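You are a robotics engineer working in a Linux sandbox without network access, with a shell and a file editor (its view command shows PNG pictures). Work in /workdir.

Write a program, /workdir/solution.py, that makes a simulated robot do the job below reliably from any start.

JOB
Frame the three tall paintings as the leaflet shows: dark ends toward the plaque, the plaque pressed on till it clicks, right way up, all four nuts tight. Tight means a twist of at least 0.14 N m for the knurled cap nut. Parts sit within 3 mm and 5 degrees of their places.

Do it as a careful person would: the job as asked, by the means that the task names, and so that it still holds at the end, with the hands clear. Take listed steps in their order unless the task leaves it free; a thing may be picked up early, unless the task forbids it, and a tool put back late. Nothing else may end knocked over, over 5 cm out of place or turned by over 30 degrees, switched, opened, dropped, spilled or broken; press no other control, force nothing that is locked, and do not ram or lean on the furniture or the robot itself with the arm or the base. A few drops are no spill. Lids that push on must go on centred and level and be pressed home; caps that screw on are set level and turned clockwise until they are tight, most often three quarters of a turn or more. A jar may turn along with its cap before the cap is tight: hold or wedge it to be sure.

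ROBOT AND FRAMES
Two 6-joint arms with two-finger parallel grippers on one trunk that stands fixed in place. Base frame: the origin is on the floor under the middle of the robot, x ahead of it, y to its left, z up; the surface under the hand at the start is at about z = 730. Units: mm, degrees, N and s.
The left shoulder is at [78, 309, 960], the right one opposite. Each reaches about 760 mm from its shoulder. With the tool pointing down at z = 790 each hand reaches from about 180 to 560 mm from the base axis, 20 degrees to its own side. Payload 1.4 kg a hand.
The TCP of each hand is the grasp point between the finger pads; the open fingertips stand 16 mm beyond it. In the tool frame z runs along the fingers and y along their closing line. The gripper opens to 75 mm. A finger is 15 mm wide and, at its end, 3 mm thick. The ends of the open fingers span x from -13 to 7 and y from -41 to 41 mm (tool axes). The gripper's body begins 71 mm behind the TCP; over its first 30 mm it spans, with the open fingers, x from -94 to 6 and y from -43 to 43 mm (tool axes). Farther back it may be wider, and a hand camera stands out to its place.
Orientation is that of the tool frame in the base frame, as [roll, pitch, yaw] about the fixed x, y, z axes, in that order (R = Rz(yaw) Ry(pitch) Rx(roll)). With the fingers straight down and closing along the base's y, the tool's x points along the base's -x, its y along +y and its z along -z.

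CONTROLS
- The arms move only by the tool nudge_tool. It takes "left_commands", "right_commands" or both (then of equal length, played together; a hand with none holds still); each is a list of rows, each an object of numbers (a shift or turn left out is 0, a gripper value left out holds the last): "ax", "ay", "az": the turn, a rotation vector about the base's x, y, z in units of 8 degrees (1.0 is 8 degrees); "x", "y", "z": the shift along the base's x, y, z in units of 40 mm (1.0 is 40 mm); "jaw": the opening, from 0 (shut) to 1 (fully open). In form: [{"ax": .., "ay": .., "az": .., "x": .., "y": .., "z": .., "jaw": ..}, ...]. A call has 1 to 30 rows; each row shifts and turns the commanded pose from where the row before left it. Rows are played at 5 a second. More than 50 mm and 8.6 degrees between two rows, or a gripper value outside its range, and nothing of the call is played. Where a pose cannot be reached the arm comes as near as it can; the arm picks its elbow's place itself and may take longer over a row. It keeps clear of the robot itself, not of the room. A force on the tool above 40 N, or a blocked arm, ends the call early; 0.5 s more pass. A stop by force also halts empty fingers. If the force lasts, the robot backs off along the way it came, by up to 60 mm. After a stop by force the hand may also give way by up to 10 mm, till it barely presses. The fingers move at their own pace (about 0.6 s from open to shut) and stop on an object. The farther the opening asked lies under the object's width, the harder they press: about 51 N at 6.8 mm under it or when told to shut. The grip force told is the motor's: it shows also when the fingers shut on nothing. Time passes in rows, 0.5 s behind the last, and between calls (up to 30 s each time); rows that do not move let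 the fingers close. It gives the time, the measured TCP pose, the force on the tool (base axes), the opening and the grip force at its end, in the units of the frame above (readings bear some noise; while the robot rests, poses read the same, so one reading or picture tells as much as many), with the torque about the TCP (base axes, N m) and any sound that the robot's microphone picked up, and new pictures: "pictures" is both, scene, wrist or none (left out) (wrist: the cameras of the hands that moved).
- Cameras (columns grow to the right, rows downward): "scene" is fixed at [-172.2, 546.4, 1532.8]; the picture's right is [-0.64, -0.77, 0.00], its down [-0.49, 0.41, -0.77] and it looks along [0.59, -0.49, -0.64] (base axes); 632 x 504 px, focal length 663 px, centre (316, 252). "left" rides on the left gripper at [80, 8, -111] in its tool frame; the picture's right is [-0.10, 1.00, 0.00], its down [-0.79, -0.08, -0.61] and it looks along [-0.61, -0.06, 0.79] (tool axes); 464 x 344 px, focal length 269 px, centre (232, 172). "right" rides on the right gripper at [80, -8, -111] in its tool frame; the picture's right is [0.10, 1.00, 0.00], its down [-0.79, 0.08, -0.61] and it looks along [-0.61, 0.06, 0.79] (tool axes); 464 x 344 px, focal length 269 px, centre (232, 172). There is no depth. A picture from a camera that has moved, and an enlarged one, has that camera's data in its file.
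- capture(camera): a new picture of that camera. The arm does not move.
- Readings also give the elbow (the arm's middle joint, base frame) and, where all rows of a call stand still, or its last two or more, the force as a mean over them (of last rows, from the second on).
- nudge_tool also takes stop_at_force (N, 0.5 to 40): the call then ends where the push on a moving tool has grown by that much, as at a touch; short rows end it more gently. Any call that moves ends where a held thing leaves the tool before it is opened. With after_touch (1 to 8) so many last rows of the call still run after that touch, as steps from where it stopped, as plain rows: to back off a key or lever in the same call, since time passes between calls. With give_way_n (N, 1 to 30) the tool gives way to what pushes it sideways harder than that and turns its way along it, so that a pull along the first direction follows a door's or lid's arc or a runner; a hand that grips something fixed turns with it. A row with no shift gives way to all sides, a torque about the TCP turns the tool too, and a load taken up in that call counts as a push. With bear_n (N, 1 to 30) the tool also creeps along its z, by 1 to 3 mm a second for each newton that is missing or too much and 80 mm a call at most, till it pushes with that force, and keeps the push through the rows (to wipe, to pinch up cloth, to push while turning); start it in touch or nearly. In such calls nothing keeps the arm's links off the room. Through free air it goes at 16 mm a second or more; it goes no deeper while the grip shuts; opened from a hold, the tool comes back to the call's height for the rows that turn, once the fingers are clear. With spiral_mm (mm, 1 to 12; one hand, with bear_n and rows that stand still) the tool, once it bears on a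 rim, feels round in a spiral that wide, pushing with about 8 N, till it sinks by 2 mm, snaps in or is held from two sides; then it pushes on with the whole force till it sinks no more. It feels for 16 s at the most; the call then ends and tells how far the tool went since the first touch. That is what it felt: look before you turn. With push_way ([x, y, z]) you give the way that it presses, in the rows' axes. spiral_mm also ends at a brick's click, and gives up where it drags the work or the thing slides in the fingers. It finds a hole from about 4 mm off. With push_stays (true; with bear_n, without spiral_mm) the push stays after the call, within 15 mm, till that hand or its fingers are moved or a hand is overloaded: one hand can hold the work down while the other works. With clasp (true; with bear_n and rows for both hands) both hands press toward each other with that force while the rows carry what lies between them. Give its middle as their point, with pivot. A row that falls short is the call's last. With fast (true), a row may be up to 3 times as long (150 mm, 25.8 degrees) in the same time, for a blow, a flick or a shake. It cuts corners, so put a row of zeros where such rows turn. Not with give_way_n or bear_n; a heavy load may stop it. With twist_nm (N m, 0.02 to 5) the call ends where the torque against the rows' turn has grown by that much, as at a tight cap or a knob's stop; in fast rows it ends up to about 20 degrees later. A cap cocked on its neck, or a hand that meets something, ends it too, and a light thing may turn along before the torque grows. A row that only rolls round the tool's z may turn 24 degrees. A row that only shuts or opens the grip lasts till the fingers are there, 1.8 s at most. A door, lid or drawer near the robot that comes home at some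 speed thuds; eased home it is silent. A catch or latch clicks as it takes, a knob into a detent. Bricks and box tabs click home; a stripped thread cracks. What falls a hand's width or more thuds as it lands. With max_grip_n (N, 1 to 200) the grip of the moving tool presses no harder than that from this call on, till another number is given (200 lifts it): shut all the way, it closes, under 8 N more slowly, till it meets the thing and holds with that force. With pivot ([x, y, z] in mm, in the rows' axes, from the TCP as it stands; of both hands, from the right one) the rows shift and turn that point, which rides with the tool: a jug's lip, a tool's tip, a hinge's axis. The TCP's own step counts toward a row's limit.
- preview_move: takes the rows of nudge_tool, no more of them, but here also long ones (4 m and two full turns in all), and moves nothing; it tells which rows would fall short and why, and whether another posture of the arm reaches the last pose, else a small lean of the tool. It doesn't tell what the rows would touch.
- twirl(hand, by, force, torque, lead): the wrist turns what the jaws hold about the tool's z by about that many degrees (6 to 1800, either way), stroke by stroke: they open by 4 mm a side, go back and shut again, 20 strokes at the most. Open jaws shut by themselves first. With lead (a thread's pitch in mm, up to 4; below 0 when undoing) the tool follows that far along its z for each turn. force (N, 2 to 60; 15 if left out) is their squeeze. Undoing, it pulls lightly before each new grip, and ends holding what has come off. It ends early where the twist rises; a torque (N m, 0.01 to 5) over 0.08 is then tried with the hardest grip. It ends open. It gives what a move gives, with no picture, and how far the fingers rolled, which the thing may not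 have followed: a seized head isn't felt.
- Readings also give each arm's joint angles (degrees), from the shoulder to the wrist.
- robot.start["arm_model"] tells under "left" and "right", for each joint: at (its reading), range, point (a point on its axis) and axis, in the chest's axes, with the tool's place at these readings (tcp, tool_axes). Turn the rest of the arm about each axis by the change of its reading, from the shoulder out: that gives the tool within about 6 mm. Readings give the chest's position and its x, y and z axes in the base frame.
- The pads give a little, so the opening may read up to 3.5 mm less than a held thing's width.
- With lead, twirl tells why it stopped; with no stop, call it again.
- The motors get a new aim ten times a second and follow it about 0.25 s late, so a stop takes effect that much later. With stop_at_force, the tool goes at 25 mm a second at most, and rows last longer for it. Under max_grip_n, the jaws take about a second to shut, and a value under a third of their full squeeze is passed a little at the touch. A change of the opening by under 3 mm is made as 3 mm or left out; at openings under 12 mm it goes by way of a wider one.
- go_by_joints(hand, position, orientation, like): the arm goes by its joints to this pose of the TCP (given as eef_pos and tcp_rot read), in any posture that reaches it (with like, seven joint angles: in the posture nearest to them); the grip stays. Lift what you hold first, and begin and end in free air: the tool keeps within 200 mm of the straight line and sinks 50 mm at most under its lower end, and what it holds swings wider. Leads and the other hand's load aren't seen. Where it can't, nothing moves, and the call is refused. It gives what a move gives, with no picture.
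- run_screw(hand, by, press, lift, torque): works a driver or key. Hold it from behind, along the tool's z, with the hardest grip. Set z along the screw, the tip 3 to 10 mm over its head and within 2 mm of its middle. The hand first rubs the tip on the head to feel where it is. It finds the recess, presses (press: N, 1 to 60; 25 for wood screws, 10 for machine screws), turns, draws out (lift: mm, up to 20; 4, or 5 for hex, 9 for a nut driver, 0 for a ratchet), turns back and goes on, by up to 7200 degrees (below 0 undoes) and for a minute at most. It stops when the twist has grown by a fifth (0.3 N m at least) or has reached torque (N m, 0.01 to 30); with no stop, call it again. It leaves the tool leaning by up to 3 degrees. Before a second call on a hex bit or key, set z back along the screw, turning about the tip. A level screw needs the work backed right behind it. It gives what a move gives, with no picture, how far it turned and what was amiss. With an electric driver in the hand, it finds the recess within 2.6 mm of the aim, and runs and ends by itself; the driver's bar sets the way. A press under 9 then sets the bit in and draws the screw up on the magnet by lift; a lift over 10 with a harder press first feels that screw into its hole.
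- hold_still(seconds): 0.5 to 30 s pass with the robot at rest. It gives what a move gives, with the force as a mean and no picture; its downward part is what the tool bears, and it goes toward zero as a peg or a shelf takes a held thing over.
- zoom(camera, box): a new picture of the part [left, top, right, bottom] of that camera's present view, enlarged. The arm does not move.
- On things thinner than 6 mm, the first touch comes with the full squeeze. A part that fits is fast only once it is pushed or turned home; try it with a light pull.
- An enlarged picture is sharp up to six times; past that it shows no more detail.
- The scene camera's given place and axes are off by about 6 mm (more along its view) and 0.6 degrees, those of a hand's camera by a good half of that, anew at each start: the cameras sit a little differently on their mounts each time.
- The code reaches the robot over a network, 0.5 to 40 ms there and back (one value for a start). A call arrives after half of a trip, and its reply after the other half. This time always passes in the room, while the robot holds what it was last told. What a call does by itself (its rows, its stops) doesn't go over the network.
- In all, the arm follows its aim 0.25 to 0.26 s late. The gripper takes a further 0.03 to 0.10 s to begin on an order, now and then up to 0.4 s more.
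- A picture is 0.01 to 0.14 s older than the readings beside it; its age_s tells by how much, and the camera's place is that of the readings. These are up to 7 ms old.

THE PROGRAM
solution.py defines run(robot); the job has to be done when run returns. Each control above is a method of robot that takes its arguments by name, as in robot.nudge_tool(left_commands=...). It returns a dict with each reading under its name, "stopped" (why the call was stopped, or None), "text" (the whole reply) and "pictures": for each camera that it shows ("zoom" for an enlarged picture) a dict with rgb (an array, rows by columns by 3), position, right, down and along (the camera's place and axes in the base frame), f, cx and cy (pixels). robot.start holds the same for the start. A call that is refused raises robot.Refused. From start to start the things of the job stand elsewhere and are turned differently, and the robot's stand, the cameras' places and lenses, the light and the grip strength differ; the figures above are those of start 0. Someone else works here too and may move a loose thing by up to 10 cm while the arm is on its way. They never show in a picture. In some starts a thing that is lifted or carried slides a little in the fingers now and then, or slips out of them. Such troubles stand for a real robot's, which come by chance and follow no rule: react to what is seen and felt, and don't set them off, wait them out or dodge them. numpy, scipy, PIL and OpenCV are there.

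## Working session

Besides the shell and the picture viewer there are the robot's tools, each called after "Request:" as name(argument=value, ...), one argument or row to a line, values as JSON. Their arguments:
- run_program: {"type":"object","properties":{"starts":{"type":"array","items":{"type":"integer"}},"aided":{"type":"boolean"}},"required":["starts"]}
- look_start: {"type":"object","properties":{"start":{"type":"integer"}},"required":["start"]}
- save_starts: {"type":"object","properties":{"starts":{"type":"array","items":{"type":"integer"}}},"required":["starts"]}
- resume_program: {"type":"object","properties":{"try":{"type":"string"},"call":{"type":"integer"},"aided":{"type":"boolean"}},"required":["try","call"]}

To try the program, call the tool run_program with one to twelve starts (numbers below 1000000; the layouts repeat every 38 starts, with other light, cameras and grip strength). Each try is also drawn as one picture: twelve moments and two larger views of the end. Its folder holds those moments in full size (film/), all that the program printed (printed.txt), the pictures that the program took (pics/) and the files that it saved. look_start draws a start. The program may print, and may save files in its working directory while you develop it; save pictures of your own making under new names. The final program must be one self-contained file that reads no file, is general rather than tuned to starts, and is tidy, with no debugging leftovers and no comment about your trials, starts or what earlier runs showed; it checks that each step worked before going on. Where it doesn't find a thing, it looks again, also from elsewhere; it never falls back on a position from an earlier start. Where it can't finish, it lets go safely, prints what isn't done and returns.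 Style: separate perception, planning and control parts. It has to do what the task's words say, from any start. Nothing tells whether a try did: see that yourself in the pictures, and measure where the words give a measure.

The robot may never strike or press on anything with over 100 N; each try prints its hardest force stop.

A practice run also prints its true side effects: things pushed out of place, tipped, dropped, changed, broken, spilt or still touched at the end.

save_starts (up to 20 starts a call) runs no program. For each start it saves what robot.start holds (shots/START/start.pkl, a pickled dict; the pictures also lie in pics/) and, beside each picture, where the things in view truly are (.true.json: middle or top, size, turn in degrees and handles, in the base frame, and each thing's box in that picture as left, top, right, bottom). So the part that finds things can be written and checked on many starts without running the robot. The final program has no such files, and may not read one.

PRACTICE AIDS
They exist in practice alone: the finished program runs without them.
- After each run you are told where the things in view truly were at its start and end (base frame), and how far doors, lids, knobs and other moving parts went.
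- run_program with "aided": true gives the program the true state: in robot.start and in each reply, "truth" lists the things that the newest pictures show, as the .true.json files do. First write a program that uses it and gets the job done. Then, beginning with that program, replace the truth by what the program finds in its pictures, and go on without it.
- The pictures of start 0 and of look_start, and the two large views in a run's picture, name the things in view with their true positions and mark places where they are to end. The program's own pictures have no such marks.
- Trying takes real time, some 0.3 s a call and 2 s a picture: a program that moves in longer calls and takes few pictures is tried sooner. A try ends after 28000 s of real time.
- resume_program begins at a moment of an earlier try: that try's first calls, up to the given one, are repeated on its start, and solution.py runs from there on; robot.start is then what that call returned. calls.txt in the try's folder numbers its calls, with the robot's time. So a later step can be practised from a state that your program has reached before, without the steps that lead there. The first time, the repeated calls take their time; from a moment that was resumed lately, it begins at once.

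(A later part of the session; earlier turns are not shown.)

```bash
cd /workdir && cat src/e_find.py
```

```text
# ======================================================================
# Perception: finding things by colour and size on a map of the table
# ======================================================================

MAP_STEP = 2.0
MAP_X, MAP_Y = np.meshgrid(np.arange(170, 800, MAP_STEP), np.arange(-680, 680, MAP_STEP), indexing='ij')
IN_REACH = np.hypot(MAP_X - 60, np.abs(MAP_Y) - 300) < 650

# Hue and its tolerance (degrees), least and most saturation, least texture; all on logarithms of the colours.
COLOURS = {'cleat': (59, 10, 0.25, 0.7, 0), 'orange painting': (60, 20, 0.15, 2, 0.04),
           'pink painting': (-30, 15, 0.15, 3, 0.03), 'blue painting': (-146, 20, 0.12, 2, 0.06),
           'dark end': (-98, 22, 0.08, 1, 0), 'rail': (37, 11, 0.17, 0.65, 0),
           'plaque': (75, 8, 0.55, 2, 0.06), 'nut': (77, 10, 0.3, 3, 0.25), 'rag': (85, 20, 0.5, 9, 0), 'mat': (-137, 15, 0.2, 0.6, 0),
           'green tray': (142, 22, 0.18, 0.6, 0), 'yellow tray': (66, 10, 0.25, 0.5, 0)}
RESTING_SPREAD = {'nut': (3, 3, 4, 3, 3, 0.1),
                  'long rail': (5, 3, 4, 7, 1.5, 2), 'short rail': (5, 3, 4, 7, 1.5, 2)}


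def soft_step(x, width):
    return np.clip(0.5 + x / width, 0, 1)


def family(kind):
    return 'rail' if kind.endswith('rail') else kind


def found_spread(kind):
    """The doubt about the pose of a part that has just been found or let go."""
    return (1.5, 1.5, 1.5) + {'nut': (2, 2, 0.1), 'rail': (2, 0.5, 0.5)}.get(family(kind), (1, 0.7, 1))


class TableMap:
    """The views laid together, from above, on a level plane."""

    def __init__(self, views, height, casts):
        points = np.dstack([MAP_X, MAP_Y, np.full_like(MAP_X, TABLE_Z + height)])
        total, weights = 0, 1e-9
        for view in views:
            logs = np.log(view.rgb + 8) - np.float32(casts.get(view.hand, 0))
            grey = logs.mean(2)
            texture = np.sqrt(np.maximum(cv2.blur(grey * grey, (7, 7)) - cv2.blur(grey, (7, 7)) ** 2, 0))
            ray = points - view.T[:3, 3]
            weight = view.shows(points) * (ray[..., 2] ** 2 / (ray ** 2).sum(2)) ** 6
            total = total + view.sample(view.project(points)[0], np.dstack([logs, texture])) * weight[..., None]
            weights = weights + weight
        red, green, blue, self.texture = np.moveaxis(total / weights[..., None], 2, 0)
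        self.hue = np.degrees(np.arctan2(green - blue, red - green))
        self.saturation, self.light = np.hypot(green - blue, red - green), (red + green + blue) / 3
        self.seen = weights > 1e-4

    def likeness(self, name):
        if name == 'board':
            return self.seen * soft_step(0.25 - self.saturation, 0.1) * soft_step(4.9 - self.light, 0.3) * (1 - self.likeness('mat'))
        hue, tolerance, least, most, texture = COLOURS[name]
        like = (soft_step(tolerance - np.abs(wrap(self.hue - hue)), tolerance / 2) * self.seen
                * soft_step(np.minimum(self.saturation - least, most - self.saturation), 0.1)
                * soft_step(self.texture - texture + 0.02, 0.04))
        if name == 'nut':
            rag = cv2.morphologyEx(np.uint8(self.likeness('rag') > 0.5), cv2.MORPH_OPEN, np.ones((16, 16)))
            return like * (1 - cv2.dilate(rag, np.ones((31, 31))))
        return np.maximum(like, self.likeness('dark end')) if name.endswith('painting') else like


def footprint(shape, T, grow=0.0):
    """The cells of the map that lie under a shape."""
    corners = apply(T, shape.corners() + grow * np.sign(shape.corners()) * (1, 1, 0))[:, :2]
    cells = ((corners - (MAP_X[0, 0], MAP_Y[0, 0])) / MAP_STEP)[:, ::-1].round().astype(np.int32)
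    return cv2.fillConvexPoly(np.zeros(MAP_X.shape, np.uint8), cv2.convexHull(cells), 1) > 0


def best_rectangles(likeness, length, width, count):
    """Places (score, x, y, yaw) of rectangles that are full of the likeness and have none around them."""
    side = int(np.hypot(*likeness.shape)) + 1
    middle = np.array(likeness.shape[::-1]) / 2
    inner = (int(width / MAP_STEP) | 1, int(length / MAP_STEP) | 1)
    outer = (inner[0] + 8, inner[1] + 8)
    best, yaws = np.zeros(likeness.shape, np.float32), np.zeros(likeness.shape)
    for yaw in np.arange(0, 180, np.clip(700 / length, 3, 10) if length != width else 180):
        M = cv2.getRotationMatrix2D(tuple(middle), -yaw, 1)
        M[:, 2] += side / 2 - middle
        turned = cv2.warpAffine(np.float32(likeness), M, (side, side))
        inside, whole = cv2.blur(turned, inner), cv2.blur(turned, outer)
        around = (whole * np.prod(outer) - inside * np.prod(inner)) / (np.prod(outer) - np.prod(inner))
        score = cv2.warpAffine(inside - around, M, likeness.shape[::-1], flags=cv2.INTER_LINEAR | cv2.WARP_INVERSE_MAP)
        yaws[score > best] = yaw
        best = np.maximum(best, score)
    found = []
    while len(found) < count and best.max() > 0.2:
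        cell = np.unravel_index(best.argmax(), best.shape)
        found.append((float(best[cell]), MAP_X[cell], MAP_Y[cell], yaws[cell]))
        best[footprint(Shape((length, width, 1)), flat_pose(*found[-1][1:3], 0, yaws[cell]), 4)] = 0
    return found


def resting_poses(kind, x, y, yaw, ground):
    """The ways in which a thing may lie with its middle about over x, y: its pose, the spread of that, and how odd it is."""
    size, heading = SHAPES[kind].size, rot(EZ * yaw)
    spread = np.array(RESTING_SPREAD.get(kind, (3, 3, 4, 0.7, 1, 3)), float)
    ways = [(heading, size[2], spread, 0)]
    if kind == 'nut':
        ways += [(rot(EZ * a) @ rot(EY * tilt), size[0], spread + (0, 0, 0, 9, 9, 0), 0.03)
                 for tilt in (30, 90) for a in range(0, 360, 45)] + [(rot(EY * 180), size[2], spread, 0.03)]
    elif family(kind) == 'rail':
        ways += [(heading @ rot(EX * roll), size[1], spread, 0.03) for roll in (90, -90)]
        ways += [(heading @ rot(EX * 180), size[2], spread, 0.1), (heading, size[2] + 16, spread + (0, 0, 2, 0, 4, 0), 0.08)]
    else:
        ways += [(heading @ rot(turn), size[2] + 12, (4, 4, 6, 7, 5, 4), 0.08)
                 for turn in ((0, 0, 0), (16, 0, 0), (-16, 0, 0), (0, 11, 0), (0, -11, 0))]
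    return [(pose((x, y, TABLE_Z + ground + height / 2) - R[:, 2] * size[2] / 2, R), spread, oddness)
            for R, height, spread, oddness in ways]


def best_views(views, shape, T, count):
    """The views that show most of a shape, and largest."""
    def worth(view):
        return view.shows(apply(T, shape.points)).mean() / np.linalg.norm(view.T[:3, 3] - T[:3, 3])
    return [view for view in sorted(views, key=worth, reverse=True)[:count] if worth(view) > 0]


def dark_end_first(views, T):
    """A painting's pose, turned so that its dark end lies at its negative x."""
    patch = grid(range(34, 58, 4), range(-20, 21, 5), [16])
    votes = 0
    for view in views:
        ends = [apply(T, patch * (side, 1, 1)) for side in (-1, 1)]
        if min(view.shows(end).mean() for end in ends) > 0.3:
            low, high = (np.log(view.sample(view.project(end[view.shows(end)])[0][None]).max(2) + 8).mean() for end in ends)
            votes += high - low
    return T if votes >= 0 else T @ flat_pose(0, 0, 0, 180)


def reading_way(view, plaque):
    """Positive where the plaque's title reads along its x, negative where against it: the gap between its words tells."""
    T = fit_edges([view], plaque.shape, plaque.T, plaque.doubt((1, 1, 1, 0.5, 0.5, 1)), []).T
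    xs, ys = np.arange(-28, 28, 0.25), np.arange(-1.5, 1.6, 0.5)
    uv = view.project(apply(T, grid(xs, ys, [14])))[0].reshape(len(xs), len(ys), 2)
    light = np.log(view.sample(uv).max(2) + 8)
    ink = (cv2.morphologyEx(light, cv2.MORPH_CLOSE, np.ones((21, 1), np.uint8)) - light).mean(1)
    first, last = xs[ink >= 0.4 * np.percentile(ink, 95)][[0, -1]]
    if last - first < 44:
        return 0.0
    before, after = (ink[np.abs((xs - first) / (last - first) - share) < 0.035].mean() for share in (0.33, 0.67))
    return (before - after) / (before + after + 0.02)


def identify(views, kind, place, others, ground):
    """The way of lying, at a place on the map, that agrees best with the views."""
    ways = resting_poses(kind, *place, ground)
    chosen = best_views(views, SHAPES[kind], ways[0][0], 4)
    fits = []
    for T, spread, oddness in ways:
        turn = lever(pose(apply(T, EZ * SHAPES[kind].size[2] / 2)), T) @ both(T[:3, :3])
        fit = fit_edges(chosen, SHAPES[kind], T, turn @ np.diag(np.square(spread)) @ turn.T, others)
        fits.append(fit._replace(match=fit.match - oddness))
    fit = max(fits, key=lambda fit: fit.match)
    return fit._replace(T=dark_end_first(views, fit.T)) if kind.endswith('painting') else fit


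def find_parts(world, views, wanted, area=True, grounds=(TRAY_TOP / 2,)):
    """Adds to the world those of the wanted kinds that lie in that area of the map, on something about so high."""
    wanted = list(wanted)
    for name in ('pink painting', 'orange painting', 'blue painting', 'cleat', 'rail', 'plaque', 'nut'):
        kinds, options, found = sorted({kind for kind in wanted if family(kind) == name}), [], []
        for ground in grounds if kinds else ():
            height = ground + 4 + 0.7 * SHAPES[kinds[0]].size[2] - 3 * (name == 'nut')
            likeness = TableMap([world.aim(view) for view in views], height, world.casts).likeness(name) * (area & IN_REACH)
            for thing in world.things[1:]:
                if thing.middle[2] > TABLE_Z + ground or family(thing.kind) == name:
                    likeness[footprint(thing.shape, thing.T, 1)] = 0
            for kind in kinds:
                length, width = SHAPES[kind].size[:2]
                for score, *place in best_rectangles(likeness, length, width, sum(k in kinds for k in wanted) + 2):
                    fit = identify(views, kind, place, world.bodies(), ground + 1)
                    options.append((score + 2 * fit.match + length / 400, kind, fit, likeness))
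        free = np.ones(MAP_X.shape)
        for _, kind, fit, likeness in sorted(options, key=lambda option: -option[0]):
            cells = footprint(SHAPES[kind], fit.T, -2)
            if kind in wanted and fit.match > least_match(kind) and (likeness * free)[cells].mean() > 0.25:
                wanted.remove(kind)
                found.append(world.add(kind, fit.T, found_spread(kind)))
                free[cells] = 0
        world.absorb(views, found)


def find_fixtures(world, views):
    """Finds the mat and the trays by their colours. The leaflet stands at the far end of the mat."""
    table = TableMap([world.aim(view) for view in views], TRAY_TOP, world.casts)
    covered = np.any([footprint(thing.shape, thing.T, 8) for thing in world.things], axis=0)
    for name, height in (('mat', 0), ('green tray', TRAY_TOP), ('yellow tray', TRAY_TOP)):
        cells = cv2.morphologyEx(np.uint8((table.likeness(name) > 0.5) & ~covered), cv2.MORPH_OPEN, np.ones((3, 3)))
        count, labels = cv2.connectedComponents(cv2.dilate(cells, np.ones((21, 21), np.uint8)))
        if count < 2:
            return False
        cells = (cells > 0) & (labels == np.bincount(labels[cells > 0]).argmax())
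        (x, y), size, yaw = cv2.minAreaRect(np.float32(np.c_[MAP_X[cells], MAP_Y[cells]]))
        world.fixtures[name] = block_shape((*np.subtract(size, height), height + 1), 1000), flat_pose(x, y, TABLE_Z - 1, yaw)
    shape, T = world.fixtures['mat']
    near = pose((apply(T, shape.corners())[:, 0].min(), T[1, 3], TABLE_Z))
    world.fixtures['leaflet'] = block_shape((100, 560, 400), 1000), near @ pose((400, 0, -10), rot(EY * 12))
    return True


def feel_ground(world, thing):
    """Where a part lies wholly on a tray or wholly on the table, takes in that it lies level and at that height."""
    T, points = thing.T, apply(thing.T, thing.shape.points)
    trays = [body for name, body in world.fixtures.items() if name.endswith('tray')]
    beyond = np.min([(np.abs(apply(inv(at), points)) - shape.size / 2)[:, :2].max(1) for shape, at in trays], axis=0)
    k = np.abs(T[2, :3]).argmax()
    ground = TABLE_Z + TRAY_TOP * (beyond.max() < 0)
    step = np.r_[0, 0, ground + thing.shape.size[k] / 2 - thing.middle[2], np.degrees(np.cross(T[:3, k] * np.sign(T[2, k]), EZ))]
    if (beyond.max() < 0 or beyond.min() > 4) and abs(step[2]) < 4 and np.linalg.norm(step[3:]) < (7 if thing.kind == 'nut' else 3):
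        world.constrain(thing, step, (999, 999, 0.4, 0.3, 0.3, 999))
        note('   ground', thing.kind, step[2:5])


def colour_cast(views, board):
    """The colour that a camera gives to the grey board, as logarithms about their mean."""
    points = apply(board.T, grid(range(-100, 101, 10), range(-45, 90, 10), [BOARD_TOP]))
    logs = np.log(np.concatenate([view.sample(view.project(points)[0][None])[0][view.shows(points)] for view in views]) + 8)
    return np.median(logs - logs.mean(1)[:, None], axis=0) if len(logs) else np.zeros(3)


def fit_board(world, views, T):
    """Puts the board near T and calibrates the arms on it. Returns how well it matches the views."""
    world.put(world.board, None, T, (12, 12, 0.15, 0.05, 0.05, 5))
    views = best_views([world.aim(view) for view in views], world.board.shape, T, 12)
    return match_of(world.absorb(views, world.assembly(), least=0.5).sum(0)) or 0


def find_board(world, views):
    """Finds the board, with whatever sits on it. Returns whether it was found."""
    table = TableMap([world.aim(view) for view in views], BOARD_TOP, world.casts)
    names = {family(thing.kind) for thing in world.assembly()}
    likeness, trials = np.max([table.likeness(name) for name in names], axis=0), [(0, None)]
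    for _, x, y, yaw in best_rectangles(likeness, *world.board.shape.size[:2], 2):
        for turn in (0, 180, 90, 270):
            T = flat_pose(x, y, TABLE_Z, yaw + turn)
            if len(names) == 1 or abs(wrap(yaw + turn - yaw_of(world.board.T))) < 60:
                trials.append((fit_board(copy.deepcopy(world), views, T), T))
        if max(match for match, _ in trials) > 0.6:
            break
    match, T = max(trials, key=lambda trial: trial[0])
    return match > 0.55 and fit_board(world, views, T) > 0.55
```

```bash
cd /workdir && cat src/f_plan.py
```

```text
# ======================================================================
# Planning: where each part belongs, how to hold it and how to get it there
# ======================================================================


class Slot(NamedTuple):
    """A part's place on the board, and the height of its origin when it first meets what it goes onto."""
    kind: str
    local: np.ndarray
    entry: float


SLOTS = ([Slot('cleat', flat_pose(x, 10, BOARD_TOP, 90), PEG_TOP) for x in COLUMNS]
         + [Slot(colour + ' painting', flat_pose(x, 10, BOARD_TOP + 7, 90), BOARD_TOP + 14)
            for colour, x in zip(('orange', 'pink', 'blue'), COLUMNS)]
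         + [Slot('plaque', flat_pose(0, PLAQUE_Y, BOARD_TOP), PIN_TOP - 1)]
         + [Slot('long rail', flat_pose(0, y, BOARD_TOP), STUD_TOP) for y in (STUD_Y, -STUD_Y)]
         + [Slot('short rail', flat_pose(x, 0, BOARD_TOP, 90), STUD_TOP - 12) for x in (STUD_X, -STUD_X)]
         + [Slot('nut', flat_pose(x, y, NUT_SEAT), STUD_TOP)
            for x, y in ((STUD_X, STUD_Y), (-STUD_X, -STUD_Y), (-STUD_X, STUD_Y), (STUD_X, -STUD_Y))])

LEANS = (0, 8, 16, 24, 32, -10, -20, -30)
GRIP_DEPTH = {'cleat': 10, 'plaque': 8, 'rail': 11, 'nut': 13.5}
CARRY_HEIGHT, BODY_FRONT, STROKE = 62.0, 165.0, 40.0
PARKED = {'left': pose((290, 480, 930), TOOL_DOWN), 'right': pose((290, -480, 930), TOOL_DOWN)}


class Grasp(NamedTuple):
    """A hand, its tool pose in the part's frame, the part's width between the fingers and their opening before."""
    cost: float
    hand: str
    local: np.ndarray
    width: float
    opening: float


class Leg(NamedTuple):
    cost: float
    grasp: Grasp
    goal: np.ndarray


def pinches(tip, up, closing, width, cost):
    """Grasps from the side up, at all leans about the closing line, with the fingertips as low as the point tip."""
    upright = np.c_[np.cross(up, closing), closing, -up]
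    for lean, hand in itertools.product(LEANS, BASES):
        R = upright @ rot(EY * -lean)
        origin = tip + up * 7.25 * abs(np.sin(np.radians(lean))) - R @ (-1.25, 0, FINGER_TIP)
        yield Grasp(cost + ((lean - 4) / 20) ** 2 * (1 + (lean < 0)), hand, pose(origin, R), width, width + 6)


def grasps(kind, T):
    """The ways to take a part that lies at T. Long parts are held so that the camera sees their near end."""
    size, vertical = SHAPES[kind].size, T[2, :3]
    k = np.abs(vertical).argmax()
    up = np.eye(3)[k] * np.sign(vertical[k])
    closings = [side * axis for axis in np.eye(3) for side in (1, -1) if axis @ up == 0 and axis @ size < 62]
    if kind == 'nut' and abs(vertical[2]) > 0.98:
        closings = [rot(EZ * yaw) @ EX for yaw in range(0, 360, 20)]
    elif kind == 'nut':
        up, closings = vertical, [side * unit(np.cross(EZ, vertical)) for side in (1, -1)]
    found = []
    for closing in closings:
        back = np.cross(up, closing)
        height, width, length = (np.linalg.norm(size * axis) for axis in (up, closing, back))
        tip = EZ * size[2] / 2 + up * (height / 2 - min(GRIP_DEPTH.get(family(kind), 11), height - 2.5))
        for shift, cost in ((max(length / 2 - 53, 0), 0), (length / 2 - 35, 0.6))[:1 + (length > 100)]:
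            found += pinches(tip + shift * back, up, closing, width, cost + 0.5 * (width > length + 4))
    return found


def alike(kind, T):
    """The poses in which a part looks as it does at T."""
    period = {'nut': 20, 'cleat': 180, 'rail': 180}.get(family(kind), 360)
    return [T @ flat_pose(0, 0, 0, yaw) for yaw in range(0, 360, period)]


def lowest(kind, T):
    return apply(T, SHAPES[kind].points)[:, 2].min()


def levelled(thing):
    """A thing's pose, without a tilt that is too small to be sure of."""
    T = thing.T
    return flat_pose(*T[:3, 3], yaw_of(T)) if tilt_of(T) < (12 if thing.kind == 'nut' else 3) else T


def fallen(kind, T):
    """Where a part comes to stand that is let go at T, on one edge of its underside."""
    if not 10 < tilt_of(T) < 60:
        return T
    points = apply(T, SHAPES[kind].points)
    edge = points[points[:, 2] < points[:, 2].min() + 1].mean(0)
    return pose(edge, rot(unit(np.cross(T[:3, 2], EZ)) * tilt_of(T))) @ pose(-edge) @ T


def offset(world, thing, place):
    """A part's step from its place on the board, in the place's axes."""
    return step_between(np.eye(4), inv(world.board.T @ place) @ thing.T)


def nearest_place(world, slot, T):
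    """Of the poses on the board that fill a slot, the one turned most like T."""
    return min(alike(slot.kind, slot.local), key=lambda place: np.linalg.norm(step_between(world.board.T @ place, T)[3:]))


def sits_in(world, thing, slot):
    """Whether a part sits in a slot or, if it is a nut, at any height on the slot's stud."""
    place = inv(thing.T) @ world.board.T @ nearest_place(world, slot, thing.T)
    if thing.kind == 'nut':
        x, y, z = apply(inv(world.board.T @ slot.local), thing.middle)
        return np.hypot(x, y) < 6 and 0 < z < 22
    return np.linalg.norm(apply(place, thing.shape.corners()) - thing.shape.corners(), axis=1).max() < 3.5


def top_end(world, thing, place):
    """How high the higher end of a part is over its place."""
    step = offset(world, thing, place)
    return step[2] + (thing.shape.size[0] / 2 - 9) * abs(np.radians(step[4]))


def carry_lift(kind, T):
    """How far a part at T must rise to clear everything."""
    return max(TABLE_Z + CARRY_HEIGHT - lowest(kind, T), 20)


def reach_cost(world, hand, T, spare=3.0):
    """How awkward the true tool pose T is for the arm; infinite without so many degrees to spare."""
    q = world.tools[hand].rough_reading_for(T)
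    margin = np.r_[np.minimum(q - JOINT_LOW, JOINT_HIGH - q) - (0, 0, 5, 0, 0, 0), (apply(T, HAND_BULK)[:, 0].min() - BODY_FRONT) / 2 + 2]
    return np.inf if margin.min() < spare else float((np.maximum(1 - margin / (20, 20, 30, 12, 20, 25, 10), 0) ** 2).sum())


class Scene:
    """What stands in the way of a hand that works on one thing."""

    def __init__(self, world, thing):
        self.world, self.thing = world, thing
        self.bodies = [(shape, inv(T)) for shape, T in world.bodies(thing)]
        # A part that seems sunk in what it stands on shows by how much heights are misjudged around it.
        height = lowest(thing.kind, thing.T) - TABLE_Z if thing else 0
        self.sunk = TRAY_TOP - height if 3 < height < TRAY_TOP else max(-height, 0)
        self.ground = [(shape, inv(raised(T, -self.sunk))) for name, (shape, T) in world.fixtures.items() if name != 'mat']

    @staticmethod
    def gap(bodies, points):
        near = [(shape, back) for shape, back in bodies
                if (np.abs(apply(back, points[0])) < shape.size / 2 + 250).all()]
        return min([shape.distance(apply(back, points)) for shape, back in near], default=99)

    def room(self, T, opening):
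        """The room that the fingers have beside things; none where the hand meets the table or its bulk anything."""
        fingers, bulk = apply(T, finger_points(opening)), apply(T, HAND_BULK)
        below = min(fingers[:, 2].min() - TABLE_Z + self.sunk, self.gap(self.ground, fingers))
        if below < 1 or min(bulk[:, 2].min() - TABLE_Z, self.gap(self.bodies + self.ground, bulk)) < 7:
            return 0
        return min(self.gap(self.bodies, fingers), 3 * below)

    def best_opening(self, T, width):
        """The most room that the open fingers can have on both their sides, and the opening for it."""
        return max((min(self.room(T, width + 2 * gap), gap), width + 2 * gap) for gap in (7, 5, 4, 2.5, 1.5))

    def reach(self, grasp, T, lift):
        tool = T @ grasp.local
        cost = reach_cost(self.world, grasp.hand, tool)
        return cost if cost == np.inf else cost + reach_cost(self.world, grasp.hand, raised(tool, lift)) / 2

    def blind(self, grasp, T):
        """The share of a part at T that other things hide from the camera of the hand that takes it."""
        eye, points = (T @ grasp.local @ self.world.cameras[grasp.hand].local)[:3, 3], apply(T, self.thing.shape.points[::7])
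        return np.any([shape.hides(apply(back, points), apply(back, eye)) for shape, back in self.bodies], axis=0).mean()

    def allows(self, hand, T, opening):
        """Whether a hand can just about take the true tool pose T."""
        return reach_cost(self.world, hand, T, spare=-2) < np.inf and self.room(raised(T, 1), opening) > 0

    def picks(self):
        """The grasps that fit the thing where it lies, each with its best opening; the easiest first."""
        T, found = levelled(self.thing), []
        lift = carry_lift(self.thing.kind, T)
        for grasp in grasps(self.thing.kind, T):
            cost = self.reach(grasp, T, lift)
            if cost < np.inf:
                room, opening = self.best_opening(T @ grasp.local, grasp.width)
                if room > 1:
                    found.append(grasp._replace(cost=grasp.cost + cost + 2 / room + 2 * self.blind(grasp, T), opening=opening))
        return sorted(found, key=lambda grasp: grasp.cost)

    def best_leg(self, options, goals, bound=np.inf, stroke=0):
        """The cheapest leg to one of the goals, or None. From there the part must be able to turn by stroke."""
        best, lift = None, carry_lift(self.thing.kind, goals[0])
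        for grasp, goal in itertools.product(options, goals):
            if grasp.cost >= bound:
                break
            cost = grasp.cost + self.reach(grasp, goal, lift)
            if cost < bound and stroke:
                cost += self.reach(grasp, goal @ flat_pose(0, 0, 0, stroke), 0)
            if cost < bound:
                room = self.room(goal @ grasp.local, grasp.width + 1)
                cost += 2 / (room + 1) if room > 0.3 else np.inf
            if cost < bound:
                best, bound = Leg(cost, grasp, goal), cost
        return best


def resting_places(world, thing, turns, keep_out):
    """Free level places for the thing, turned in one of these ways: on the mat, a tray or, failing these, the paintings."""
    cells = {name: footprint(*body) for name, body in world.fixtures.items()}
    tray = cells['green tray'] | cells['yellow tray']
    level = (tray | cells['mat']) & (cv2.morphologyEx(np.uint8(tray), cv2.MORPH_GRADIENT, np.ones((9, 9))) == 0)
    taken = [footprint(shape, T, 0) for shape, T in world.bodies(thing) + keep_out] + [cells['leaflet']]
    level, free = (MAP_STEP * cv2.distanceTransform(np.uint8(mask), cv2.DIST_L2, 3)
                   for mask in (level, ~np.any(taken, axis=0)))
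    middles = np.argwhere(level[::8, ::8] > 0) * 8
    body = (grid(np.linspace(-0.5, 0.5, 15), (-0.5, 0, 0.5), (-0.5, 0.5))) * thing.shape.size
    places = []
    for R in turns:
        under = np.clip(middles[:, None] + (body @ R.T)[:, :2] / MAP_STEP, 0, np.array(MAP_X.shape) - 1).astype(int)
        space = free[under[..., 0], under[..., 1]].min(1)
        fits = (level[under[..., 0], under[..., 1]].min(1) > 0) & (space > 14)
        for (i, j), gap in zip(middles[fits], space[fits]):
            T = pose((MAP_X[i, j], MAP_Y[i, j], 0) - R[:, 2] * thing.shape.size[2] / 2, R)
            places.append((np.hypot(*(T[:2, 3] - thing.T[:2, 3])) / 400 + 20 / min(gap, 40), T, tray[i, j]))
    places = [(cost, raised(T, TABLE_Z + TRAY_TOP * on_tray + 2 * (tilt_of(T) > 1) - lowest(thing.kind, T)))
              for cost, T, on_tray in places]
    if upright(thing) and sum(t.kind.endswith('painting') and t.parent is world.board for t in world.things) == 3:
        spots = [world.board.T @ flat_pose(x, 10, PAINTING_TOP, yaw) for x in COLUMNS for yaw in (0, 90, 180, 270)
                 if x == 0 or thing.kind == 'nut']
        places += [(3.0, T) for T in spots]
    return sorted(places, key=lambda place: place[0])


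def upright(thing):
    return tilt_of(thing.T) < (12 if thing.kind == 'nut' else 40)


def righted(thing):
    """Orientations in which a thing that is let go falls upright or, from its back, onto its side."""
    R = thing.T[:3, :3]
    if upright(thing):
        return [np.eye(3)]
    if tilt_of(thing.T) > 135:
        return [R @ rot(axis * turn) for axis in (EX, EY) for turn in (55, -55) if axis is EX or thing.kind == 'nut']
    return [rot(unit(np.cross(R[:, 2], EZ)) * (tilt_of(thing.T) - left)) @ R for left in (0, 25, 38)[:2 + (thing.kind == 'nut')]]


def as_it_lies(thing):
    """The level orientation that is nearest to the thing's own."""
    R = thing.T[:3, :3]
    k = np.abs(R[2]).argmax()
    return [np.eye(3) if upright(thing) else rot(np.degrees(np.cross(R[:, k] * np.sign(R[2, k]), EZ))) @ R]


def plan_rest(world, thing, picks, ways, onward=None, keep_out=()):
    """A leg to a free place, in one of these orientations at any yaw, from which one of the grasps onward can take it."""
    scene, best, tried = Scene(world, thing), None, 0
    round_part = thing.kind == 'nut' and upright(thing)
    turns = [rot(EZ * yaw) @ R for R in ways for yaw in range(0, 360, 360 if round_part else 30)]
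    for cost, T in resting_places(world, thing, turns, list(keep_out)):
        bound, goals = best.cost if best else np.inf, alike(thing.kind, T) if round_part else [T]
        if tried > 60 or cost >= bound:
            break
        if onward:
            second = scene.best_leg(onward, alike(thing.kind, T), bound - cost)
            if not second:
                continue
            cost += second.cost
        first = scene.best_leg(picks, goals, bound - cost)
        best = first._replace(cost=first.cost + cost) if first else best
        tried += best is not None
    return best


def varied(options, count):
    """The first grasps of each hand that differ in more than their turn about a nut's axis."""
    chosen = {}
    for grasp in options:
        key = grasp.hand, round(grasp.local[2, 2], 2), round(grasp.local[2, 0], 2), round(np.hypot(*grasp.local[:2, 3]))
        chosen.setdefault(key, grasp)
    return list(chosen.values())[:count]


def plan_leg(world, thing, slot):
    """The next leg of a part's way to its slot, and whether it ends there."""
    scene, goal = Scene(world, thing), world.board.T @ slot.local
    picks = scene.picks()
    if not upright(thing):
        return plan_rest(world, thing, picks, righted(thing)), False
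    if thing.kind == 'nut':
        picks = varied(picks, 12)
    direct = scene.best_leg(picks, alike(thing.kind, goal), stroke=-STROKE * (thing.kind == 'nut'))
    if direct and direct.cost < 6:
        return direct, True
    onward = [grasp._replace(cost=leg.cost) for grasp in grasps(thing.kind, goal)
              for leg in [scene.best_leg([grasp], [goal], stroke=-STROKE * (thing.kind == 'nut'))] if leg]
    onward.sort(key=lambda grasp: grasp.cost)
    relay = onward and plan_rest(world, thing, picks[:12], righted(thing), varied(onward, 6) if thing.kind == 'nut' else onward[:10])
    return (direct, True) if direct and not (relay and relay.cost < direct.cost + 2) else (relay or None, False)


def free_turn(scene, hand, T, centre, opening):
    """How far the true tool pose T can turn clockwise about the upright line through centre."""
    for turn in range(0, 210, 10):
        there = swung(T, centre, -turn)
        if reach_cost(scene.world, hand, there) > 1.2 or scene.room(raised(there, 2), opening) < 1:
            break
    return turn - 10


def plan_stroke(world, nut):
    """The grasp from which a nut on its stud can be turned best, and by how much; or None."""
    scene, T, options = Scene(world, nut), levelled(nut), []
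    for grasp in grasps('nut', T):
        if reach_cost(world, grasp.hand, T @ grasp.local) < 1.2 < reach_cost(world, grasp.hand, swung(T @ grasp.local, T[:3, 3], 20)):
            turn = free_turn(scene, grasp.hand, T @ grasp.local, T[:3, 3], grasp.width + 20)
            options += [(grasp.cost - turn / 40, grasp._replace(opening=grasp.width + 20), turn)] * (turn >= 30)
    return min(options, key=lambda option: option[0])[1:] if options else None


def vantage(world, hand, point, yaw, lean, distance):
    """A free tool pose, with about that yaw and lean, from which the hand's camera looks at a point; or None."""
    camera, scene = camera_in_tool(hand), Scene(world, None)
    options = grid((0, 25, -25, 50, -50, 75, -75), range(-27, 40, 3), (0, 30, 60))
    for turn, tried, farther in sorted(options, key=lambda o: abs(o[0]) / 2 + abs(o[1] - lean) + o[2] / 4):
        R = rot(EZ * (yaw + turn)) @ rot(EY * -tried) @ TOOL_DOWN
        T = pose(point - R @ (camera[:3, 3] + (distance + farther) * unit(camera[:3, 2] + 0.17 * camera[:3, 1])), R)
        if (reach_cost(world, hand, T) < 1 and apply(T, finger_points(FULL_OPENING))[:, 2].min() > TABLE_Z + CARRY_HEIGHT
                and Scene.gap(scene.ground, apply(T, HAND_BULK)) > 20):
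            return T
    return None


def table_edge(world):
    shape, T = world.fixtures['mat']
    return apply(T, shape.corners())[:, 0].min() - 22


def board_hull(start, end):
    """Bodies that cover the board's way between two poses."""
    step = step_between(start, end)
    return [(SHAPES['board'], moved(start, step * share)) for share in np.linspace(0, 1, 8)]


def working_pose(world):
    """Where to slide the board: near the robot, wholly on the table and between the trays."""
    T, shape = world.board.T, world.board.shape
    trays = [(body, inv(at)) for name, (body, at) in world.fixtures.items() if name.endswith('tray')]
    outline = shape.points[shape.points[:, 2] == 2]
    skew, options = wrap(yaw_of(T), 90), []
    for share, y in itertools.product((0, 0.5, 1), np.arange(-40, 41, 5) + world.fixtures['mat'][1][1, 3]):
        goal = flat_pose(0, y, TABLE_Z, yaw_of(T) - share * skew)
        goal[0, 3] = max(table_edge(world) + 4 - apply(goal, outline)[:, 0].min(), 385)
        gap = min(Scene.gap(trays, apply(at, outline)) for _, at in board_hull(T, goal)[3:])
        studs = apply(goal, grid((-STUD_X, STUD_X), (-STUD_Y, STUD_Y), [0]))[:, :2]
        far = max(min(np.linalg.norm(stud - base[:2]) for base in BASES.values()) for stud in studs)
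        options.append((far / 20 + max(280 - studs[:, 0].min(), 0) / 6 - min(gap, 17) + abs(share * skew) / 20 + abs(y - T[1, 3]) / 40, goal))
    return min(options, key=lambda option: option[0])[1]


def plan_slide(world, goal):
    """A leg that takes the board by two of its pegs and slides it to goal."""
    board = world.board
    scene = Scene(world, board)
    studs = [(block_shape((8, 8, STUD_TOP), 1000), flat_pose(x, y, 0)) for x, y, _ in grid((-STUD_X, STUD_X), (-STUD_Y, STUD_Y), [0])]
    legs = []
    for x, y, side in itertools.product((-32, 32), PEG_ROWS, (-1, 1)):
        for grasp in pinches(np.array([x, y, BOARD_TOP + 2.5]), EZ, side * EX, 70, 0):
            cost = grasp.cost + scene.reach(grasp, board.T, 50) + scene.reach(grasp, goal, 50)
            if cost < np.inf:
                legs.append(Leg(cost, grasp._replace(opening=FULL_OPENING), goal))
    for leg in sorted(legs, key=lambda leg: leg.cost):
        hand = apply(leg.grasp.local, np.r_[finger_points(FULL_OPENING), HAND_BULK])
        if (min(scene.room(T @ leg.grasp.local, FULL_OPENING) for T in (board.T, goal)) > 4
                and Scene.gap([(shape, inv(T)) for shape, T in studs], hand) > 8):
            return leg
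    return None


def safe_path(world, hand, start, end, held):
    """Joint readings from start to end that keep the hand, and the points that it holds, off table, leaflet and robot."""
    tool, points = world.tools[hand], np.r_[finger_points(FULL_OPENING), HAND_BULK, held]
    leaflet = inv(world.fixtures['leaflet'][1]) if 'leaflet' in world.fixtures else pose((-9999, 0, 0))

    def excess(q):
        p = apply(tool.true_pose(q, np.zeros(6)), points)
        x, y, _ = apply(leaflet, p).T
        return np.maximum([TABLE_Z + CARRY_HEIGHT - p[:, 2].min(), BODY_FRONT - p[:, 0].min(),
                           np.minimum(x + 65, 340 - np.abs(y)).max()], 0)

    step = step_between(forward(hand, start), forward(hand, end))
    count = int(max(np.linalg.norm(step[:3]) / 24, np.linalg.norm(step[3:]) / 5, np.abs(end - start).max() / 5)) + 2
    first, last, path = excess(start), excess(end), []
    for share in (1 - np.cos(np.linspace(0, np.pi, count + 1)[1:])) / 2:
        q = start + share * (end - start)
        low, near, far = np.maximum(excess(q) - first - share * (last - first), 0)
        path.append(inverse(hand, shifted(forward(hand, q), (near - far, 0, low))))
    return path
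```

```bash
cd /workdir && cat src/g_control.py
```

```text
# ======================================================================
# Control: moving soft, sticky joints to where the cameras say the hand must be
# ======================================================================

# Per joint, in degrees: how far the command must lead to move it, when held or as a one-row kick; upward and downward.
LEADS = np.array([[(0.25, 1.15, 0.55, 0.7, 0.6, 0.52), (0.25, 1.4, 0.9, 0.74, 0.6, 0.52)],
                  [(0.25, 2.0, 0.9, 0.98, 0.95, 0.76), (0.25, 2.5, 1.8, 1.1, 0.95, 0.83)]])
KICK_YIELD = np.array([1, 0.6, 0.42, 0.4, 0.34, 0.36])
SCATTER = np.array([0.1, 0.25, 0.35, 0.13, 0.09, 0.08])
STIFFNESS = np.radians([80, 80, 80, 40, 10, 10])
SHAKE = np.c_[np.zeros((6, 3)), np.array([(1, 1, 0), (-1, 0, 1), (0, -1, -1), (-1, 1, 0), (1, 0, -1), (0, -1, 1)]) * (1.7, 1.6, 1.2)]
ROW_KEYS, ROW_UNITS = ('x', 'y', 'z', 'ax', 'ay', 'az'), np.array([40, 40, 40, 8, 8, 8])


class Setback(Exception):
    """A step didn't work; the part in question has to be looked at afresh."""


def lead(move):
    return np.where(move > 0, LEADS[0, 0], -LEADS[0, 1]) * (np.abs(move) > 0.2)


def gauge(T, at, tolerances, slant=(0, 0)):
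    """Measures a step of the tool pose T in tolerances of the pose at; steps along the slant count as upright ones."""
    shear = np.eye(6)
    shear[:2, 2] = -np.asarray(slant)
    return np.diag(1 / np.asarray(tolerances, float)) @ both(at[:3, :3].T) @ shear @ lever(T, at)


def pad_gauge(T, tolerances):
    """A gauge at the fingertips of the tool pose T, with tolerances along the pads, across them and in height."""
    across = unit(T[:3, 1] * (1, 1, 0))
    return gauge(T, pose(apply(T, PAD[:3, 3]), np.c_[np.cross(across, EZ), across, EZ]), (*tolerances, 3, 3, 2))


class Arms:
    """Both arms, of which one works while the other is parked."""

    def __init__(self, robot, world):
        self.robot, self.world = robot, world
        self.leads = {hand: LEADS.copy() for hand in BASES}
        self.hand, self.command, self.opening, self.twist, self.snaps = None, None, None, 0.0, 0
        self.reply = robot.start

    @property
    def tool(self):
        return self.world.tools[self.hand]

    def read(self, reply):
        self.reply, self.opening = reply, reply[self.hand + '_opening']
        self.snaps += any(line.startswith('heard') and ('snap' in line or 'click' in line)
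                          for line in reply['text'].splitlines())
        R = Rotation.from_euler('xyz', reply[self.hand + '_tcp_rot'], degrees=True).as_matrix()
        self.tool.joints = inverse(self.hand, pose(reply[self.hand + '_eef_pos'], R))
        self.tool.lag, self.twist = self.command - self.tool.joints, reply[self.hand + '_moment'][2]

    def park_both(self):
        for self.hand in BASES:
            self.command = inverse(self.hand, PARKED[self.hand])
            self.sync(self.command)

    def use(self, hand):
        if hand != self.hand:
            self.travel(PARKED[self.hand])
            self.hand = hand
            self.command = self.tool.joints
            self.sync(self.command)

    def sync(self, joints):
        """Goes to these joint readings by an absolute command, so that the command is known again."""
        T = forward(self.hand, joints)
        angles = Rotation.from_matrix(T[:3, :3]).as_euler('xyz', degrees=True)
        try:
            self.robot.go_by_joints(hand=self.hand, position=T[:3, 3].tolist(), orientation=angles.tolist())
            self.command = joints
        except self.robot.Refused as refusal:
            note('REFUSED', refusal)
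        self.read(self.robot.hold_still(seconds=0.5))

    def play(self, path, opening=None, **options):
        """Commands the joint angles in path, one set a row. Returns whether the arm could follow."""
        rows, last = [], forward(self.hand, self.command)
        path = np.clip(path, JOINT_LOW - 1, JOINT_HIGH + 1)
        for q in path:
            step = step_between(last, forward(self.hand, q))
            parts = int(max(np.linalg.norm(step[:3]) / 48, np.linalg.norm(step[3:]) / 8.3)) + 1
            rows += [dict(zip(ROW_KEYS, (step / parts / ROW_UNITS).tolist())) for _ in range(parts)]
            last = forward(self.hand, q)
        if opening is not None:
            rows[0]['jaw'] = float(np.clip(opening / FULL_OPENING, 0, 1))
        self.command = path[-1]
        for first in range(0, len(rows), 30):
            self.read(self.robot.nudge_tool(**{self.hand + '_commands': rows[first:first + 30]}, **options))
            stopped = self.reply['stopped']
            if stopped or 'short by' in self.reply['text']:
                self.command = self.tool.joints
                self.sync(self.command)
                if stopped:
                    raise Setback(f'the arm was stopped ({stopped})')
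                return False
        return True

    def view(self, picture):
        mount = self.world.cameras[self.hand].local
        return self.world.aim(View(self.hand, picture, self.tool.joints, self.tool.lag, self.opening, mount))

    def look(self):
        return self.view(self.robot.capture(camera=self.hand)['pictures'][self.hand])

    def close_up(self, view, point, times):
        """An enlarged picture of what lies about a point of the present view."""
        half = view.size / 2 / times
        middle = np.clip(view.project(point)[0], half, view.size - half)
        box = np.r_[middle - half, middle + half].astype(int).tolist()
        return self.view(self.robot.zoom(camera=self.hand, box=box)['pictures']['zoom'])

    def travel(self, T, held=None, opening=None):
        """A long move, above everything, to the true tool pose T."""
        start, end = self.tool.joints, self.tool.reading_for(T)
        points = apply(held.local, held.shape.corners()) if held else np.zeros((0, 3))
        path = safe_path(self.world, self.hand, start, end, points)
        self.play([q + lead(end - start) for q in [start] + path], opening)
        if np.abs(self.tool.joints - end).max() > 15:
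            raise Setback('the arm got stuck on its way')
        self.sync(np.clip(end + lead(end - start), JOINT_LOW, JOINT_HIGH))

    def glide(self, T, pace=10.0):
        """A straight move to the true tool pose T, good to a few millimetres."""
        end = self.tool.reading_for(T)
        start, ahead = forward(self.hand, self.tool.joints), lead(end - self.tool.joints)
        step = step_between(start, forward(self.hand, end))
        count = int(max(np.linalg.norm(step[:3]) / pace, np.linalg.norm(step[3:]) / 5)) + 1
        path = [inverse(self.hand, moved(start, step * k / count)) for k in range(count)] + [end] * 2
        self.play([q + ahead for q in path] + [end])

    def miss(self, T, measure):
        return np.linalg.norm(measure @ step_between(self.tool.T, T))

    def steer(self, T, measure):
        """One small move towards T with those joints that are worth their scatter. Learns the leads that they need."""
        q, before, leads = self.tool.joints, self.tool.angles, self.leads[self.hand]
        J, miss, options = measure @ jacobian(self.hand, q), measure @ step_between(self.tool.T, T), []
        for used in grid(*[(0, 1)] * 6)[1:]:
            move = np.linalg.solve((J * used).T @ (J * used) + 0.02 * np.eye(6), (J * used).T @ miss)
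            options.append((np.sum((J @ move - miss) ** 2) + 0.7 * np.sum((J * used * SCATTER) ** 2), move))
        move = min(options, key=lambda option: option[0])[1]
        if np.abs(move).max() > 15:
            raise Setback('the hand is far from where it should be')
        kicked = (np.abs(move) < 0.6) & (np.arange(6) > 0)
        way = kicked.astype(int), (move < 0).astype(int), np.arange(6)
        ahead, count = np.sign(move) * leads[way], int(np.abs(move).max() / 1.5) + 1
        path = [q + (ahead + move * min(k / count, 1)) * ~kicked for k in range(count + 3)]
        path[count // 2 + 1] = np.where(kicked, q + ahead + move / KICK_YIELD, path[count // 2 + 1])
        if self.play(path + [q + move + ahead * np.eye(6)[0]]):
            short = np.clip((move - self.tool.angles + before) * np.sign(move), -0.5, 0.5)
            learnt = leads[way] + 0.4 * short / np.where(kicked, KICK_YIELD, 1)
            leads[way] = np.clip(learnt, 0.5 * LEADS[way], 1.6 * LEADS[way])
            note('   steer', move.round(2), (move - self.tool.angles + before).round(2))

    def servo(self, T, measure, tries=5):
        """Steers until the readings put the tool within the tolerances of T."""
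        for _ in range(tries):
            if self.miss(T, measure) < 1:
                break
            self.steer(T, measure)

    def sweep(self, at):
        """The shift of the pose at, which rides with the tool, for one degree of each joint."""
        return (lever(self.tool.T, at) @ jacobian(self.hand, self.tool.joints))[:3]

    def slant(self, at):
        """The sideways shift of the pose at for each millimetre that the shoulder alone lifts it."""
        way = self.sweep(at)[:, 1]
        return way[:2] / way[2]

    def press(self, drop, force, at, shake=False):
        """Lowers the tool from the shoulder by drop, then bears down with force at the pose at."""
        sink = -self.sweep(at)[2]
        down = self.tool.joints + np.eye(6)[1] * (self.leads[self.hand][0, 0, 1] + drop / sink[1])
        strain, count = np.degrees(sink) * force / 1000 / STIFFNESS, int(force / 3) + 1
        path = [down] * 2 + [down + strain * (k + 1) / count for k in range(count)]
        self.play(path + list(path[-1] + SHAKE) * shake + [path[-1]] * 2)

    def swivel(self, T, centre, turn, rise=0.0):
        """Moves as the true tool pose T does when it turns about the upright line through centre and rises."""
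        count = int(abs(turn) / 7.6) + 1
        path = np.array([self.tool.reading_for(raised(swung(T, centre, turn * k), rise * k)) for k in np.linspace(0, 1, count + 1)])
        rate = np.gradient(path, axis=0) * count / abs(turn)
        self.play(path + np.where(rate > 0, *LEADS[0]) * np.clip(rate / 0.02, -1, 1))

    def grip(self, opening, squeeze=200):
        """Takes the strain out of the arm, then sets the fingers."""
        self.play([self.tool.joints])
        self.play([self.command] * 2, opening, max_grip_n=squeeze)

    def withdraw(self, lift):
        """Lifts the hand straight up, with care over the first stretch."""
        T = self.tool.T
        for height in (7, 15):
            self.steer(raised(T, height), pad_gauge(T, (1.5, 0.7, 3)))
        self.glide(raised(T, lift))
```

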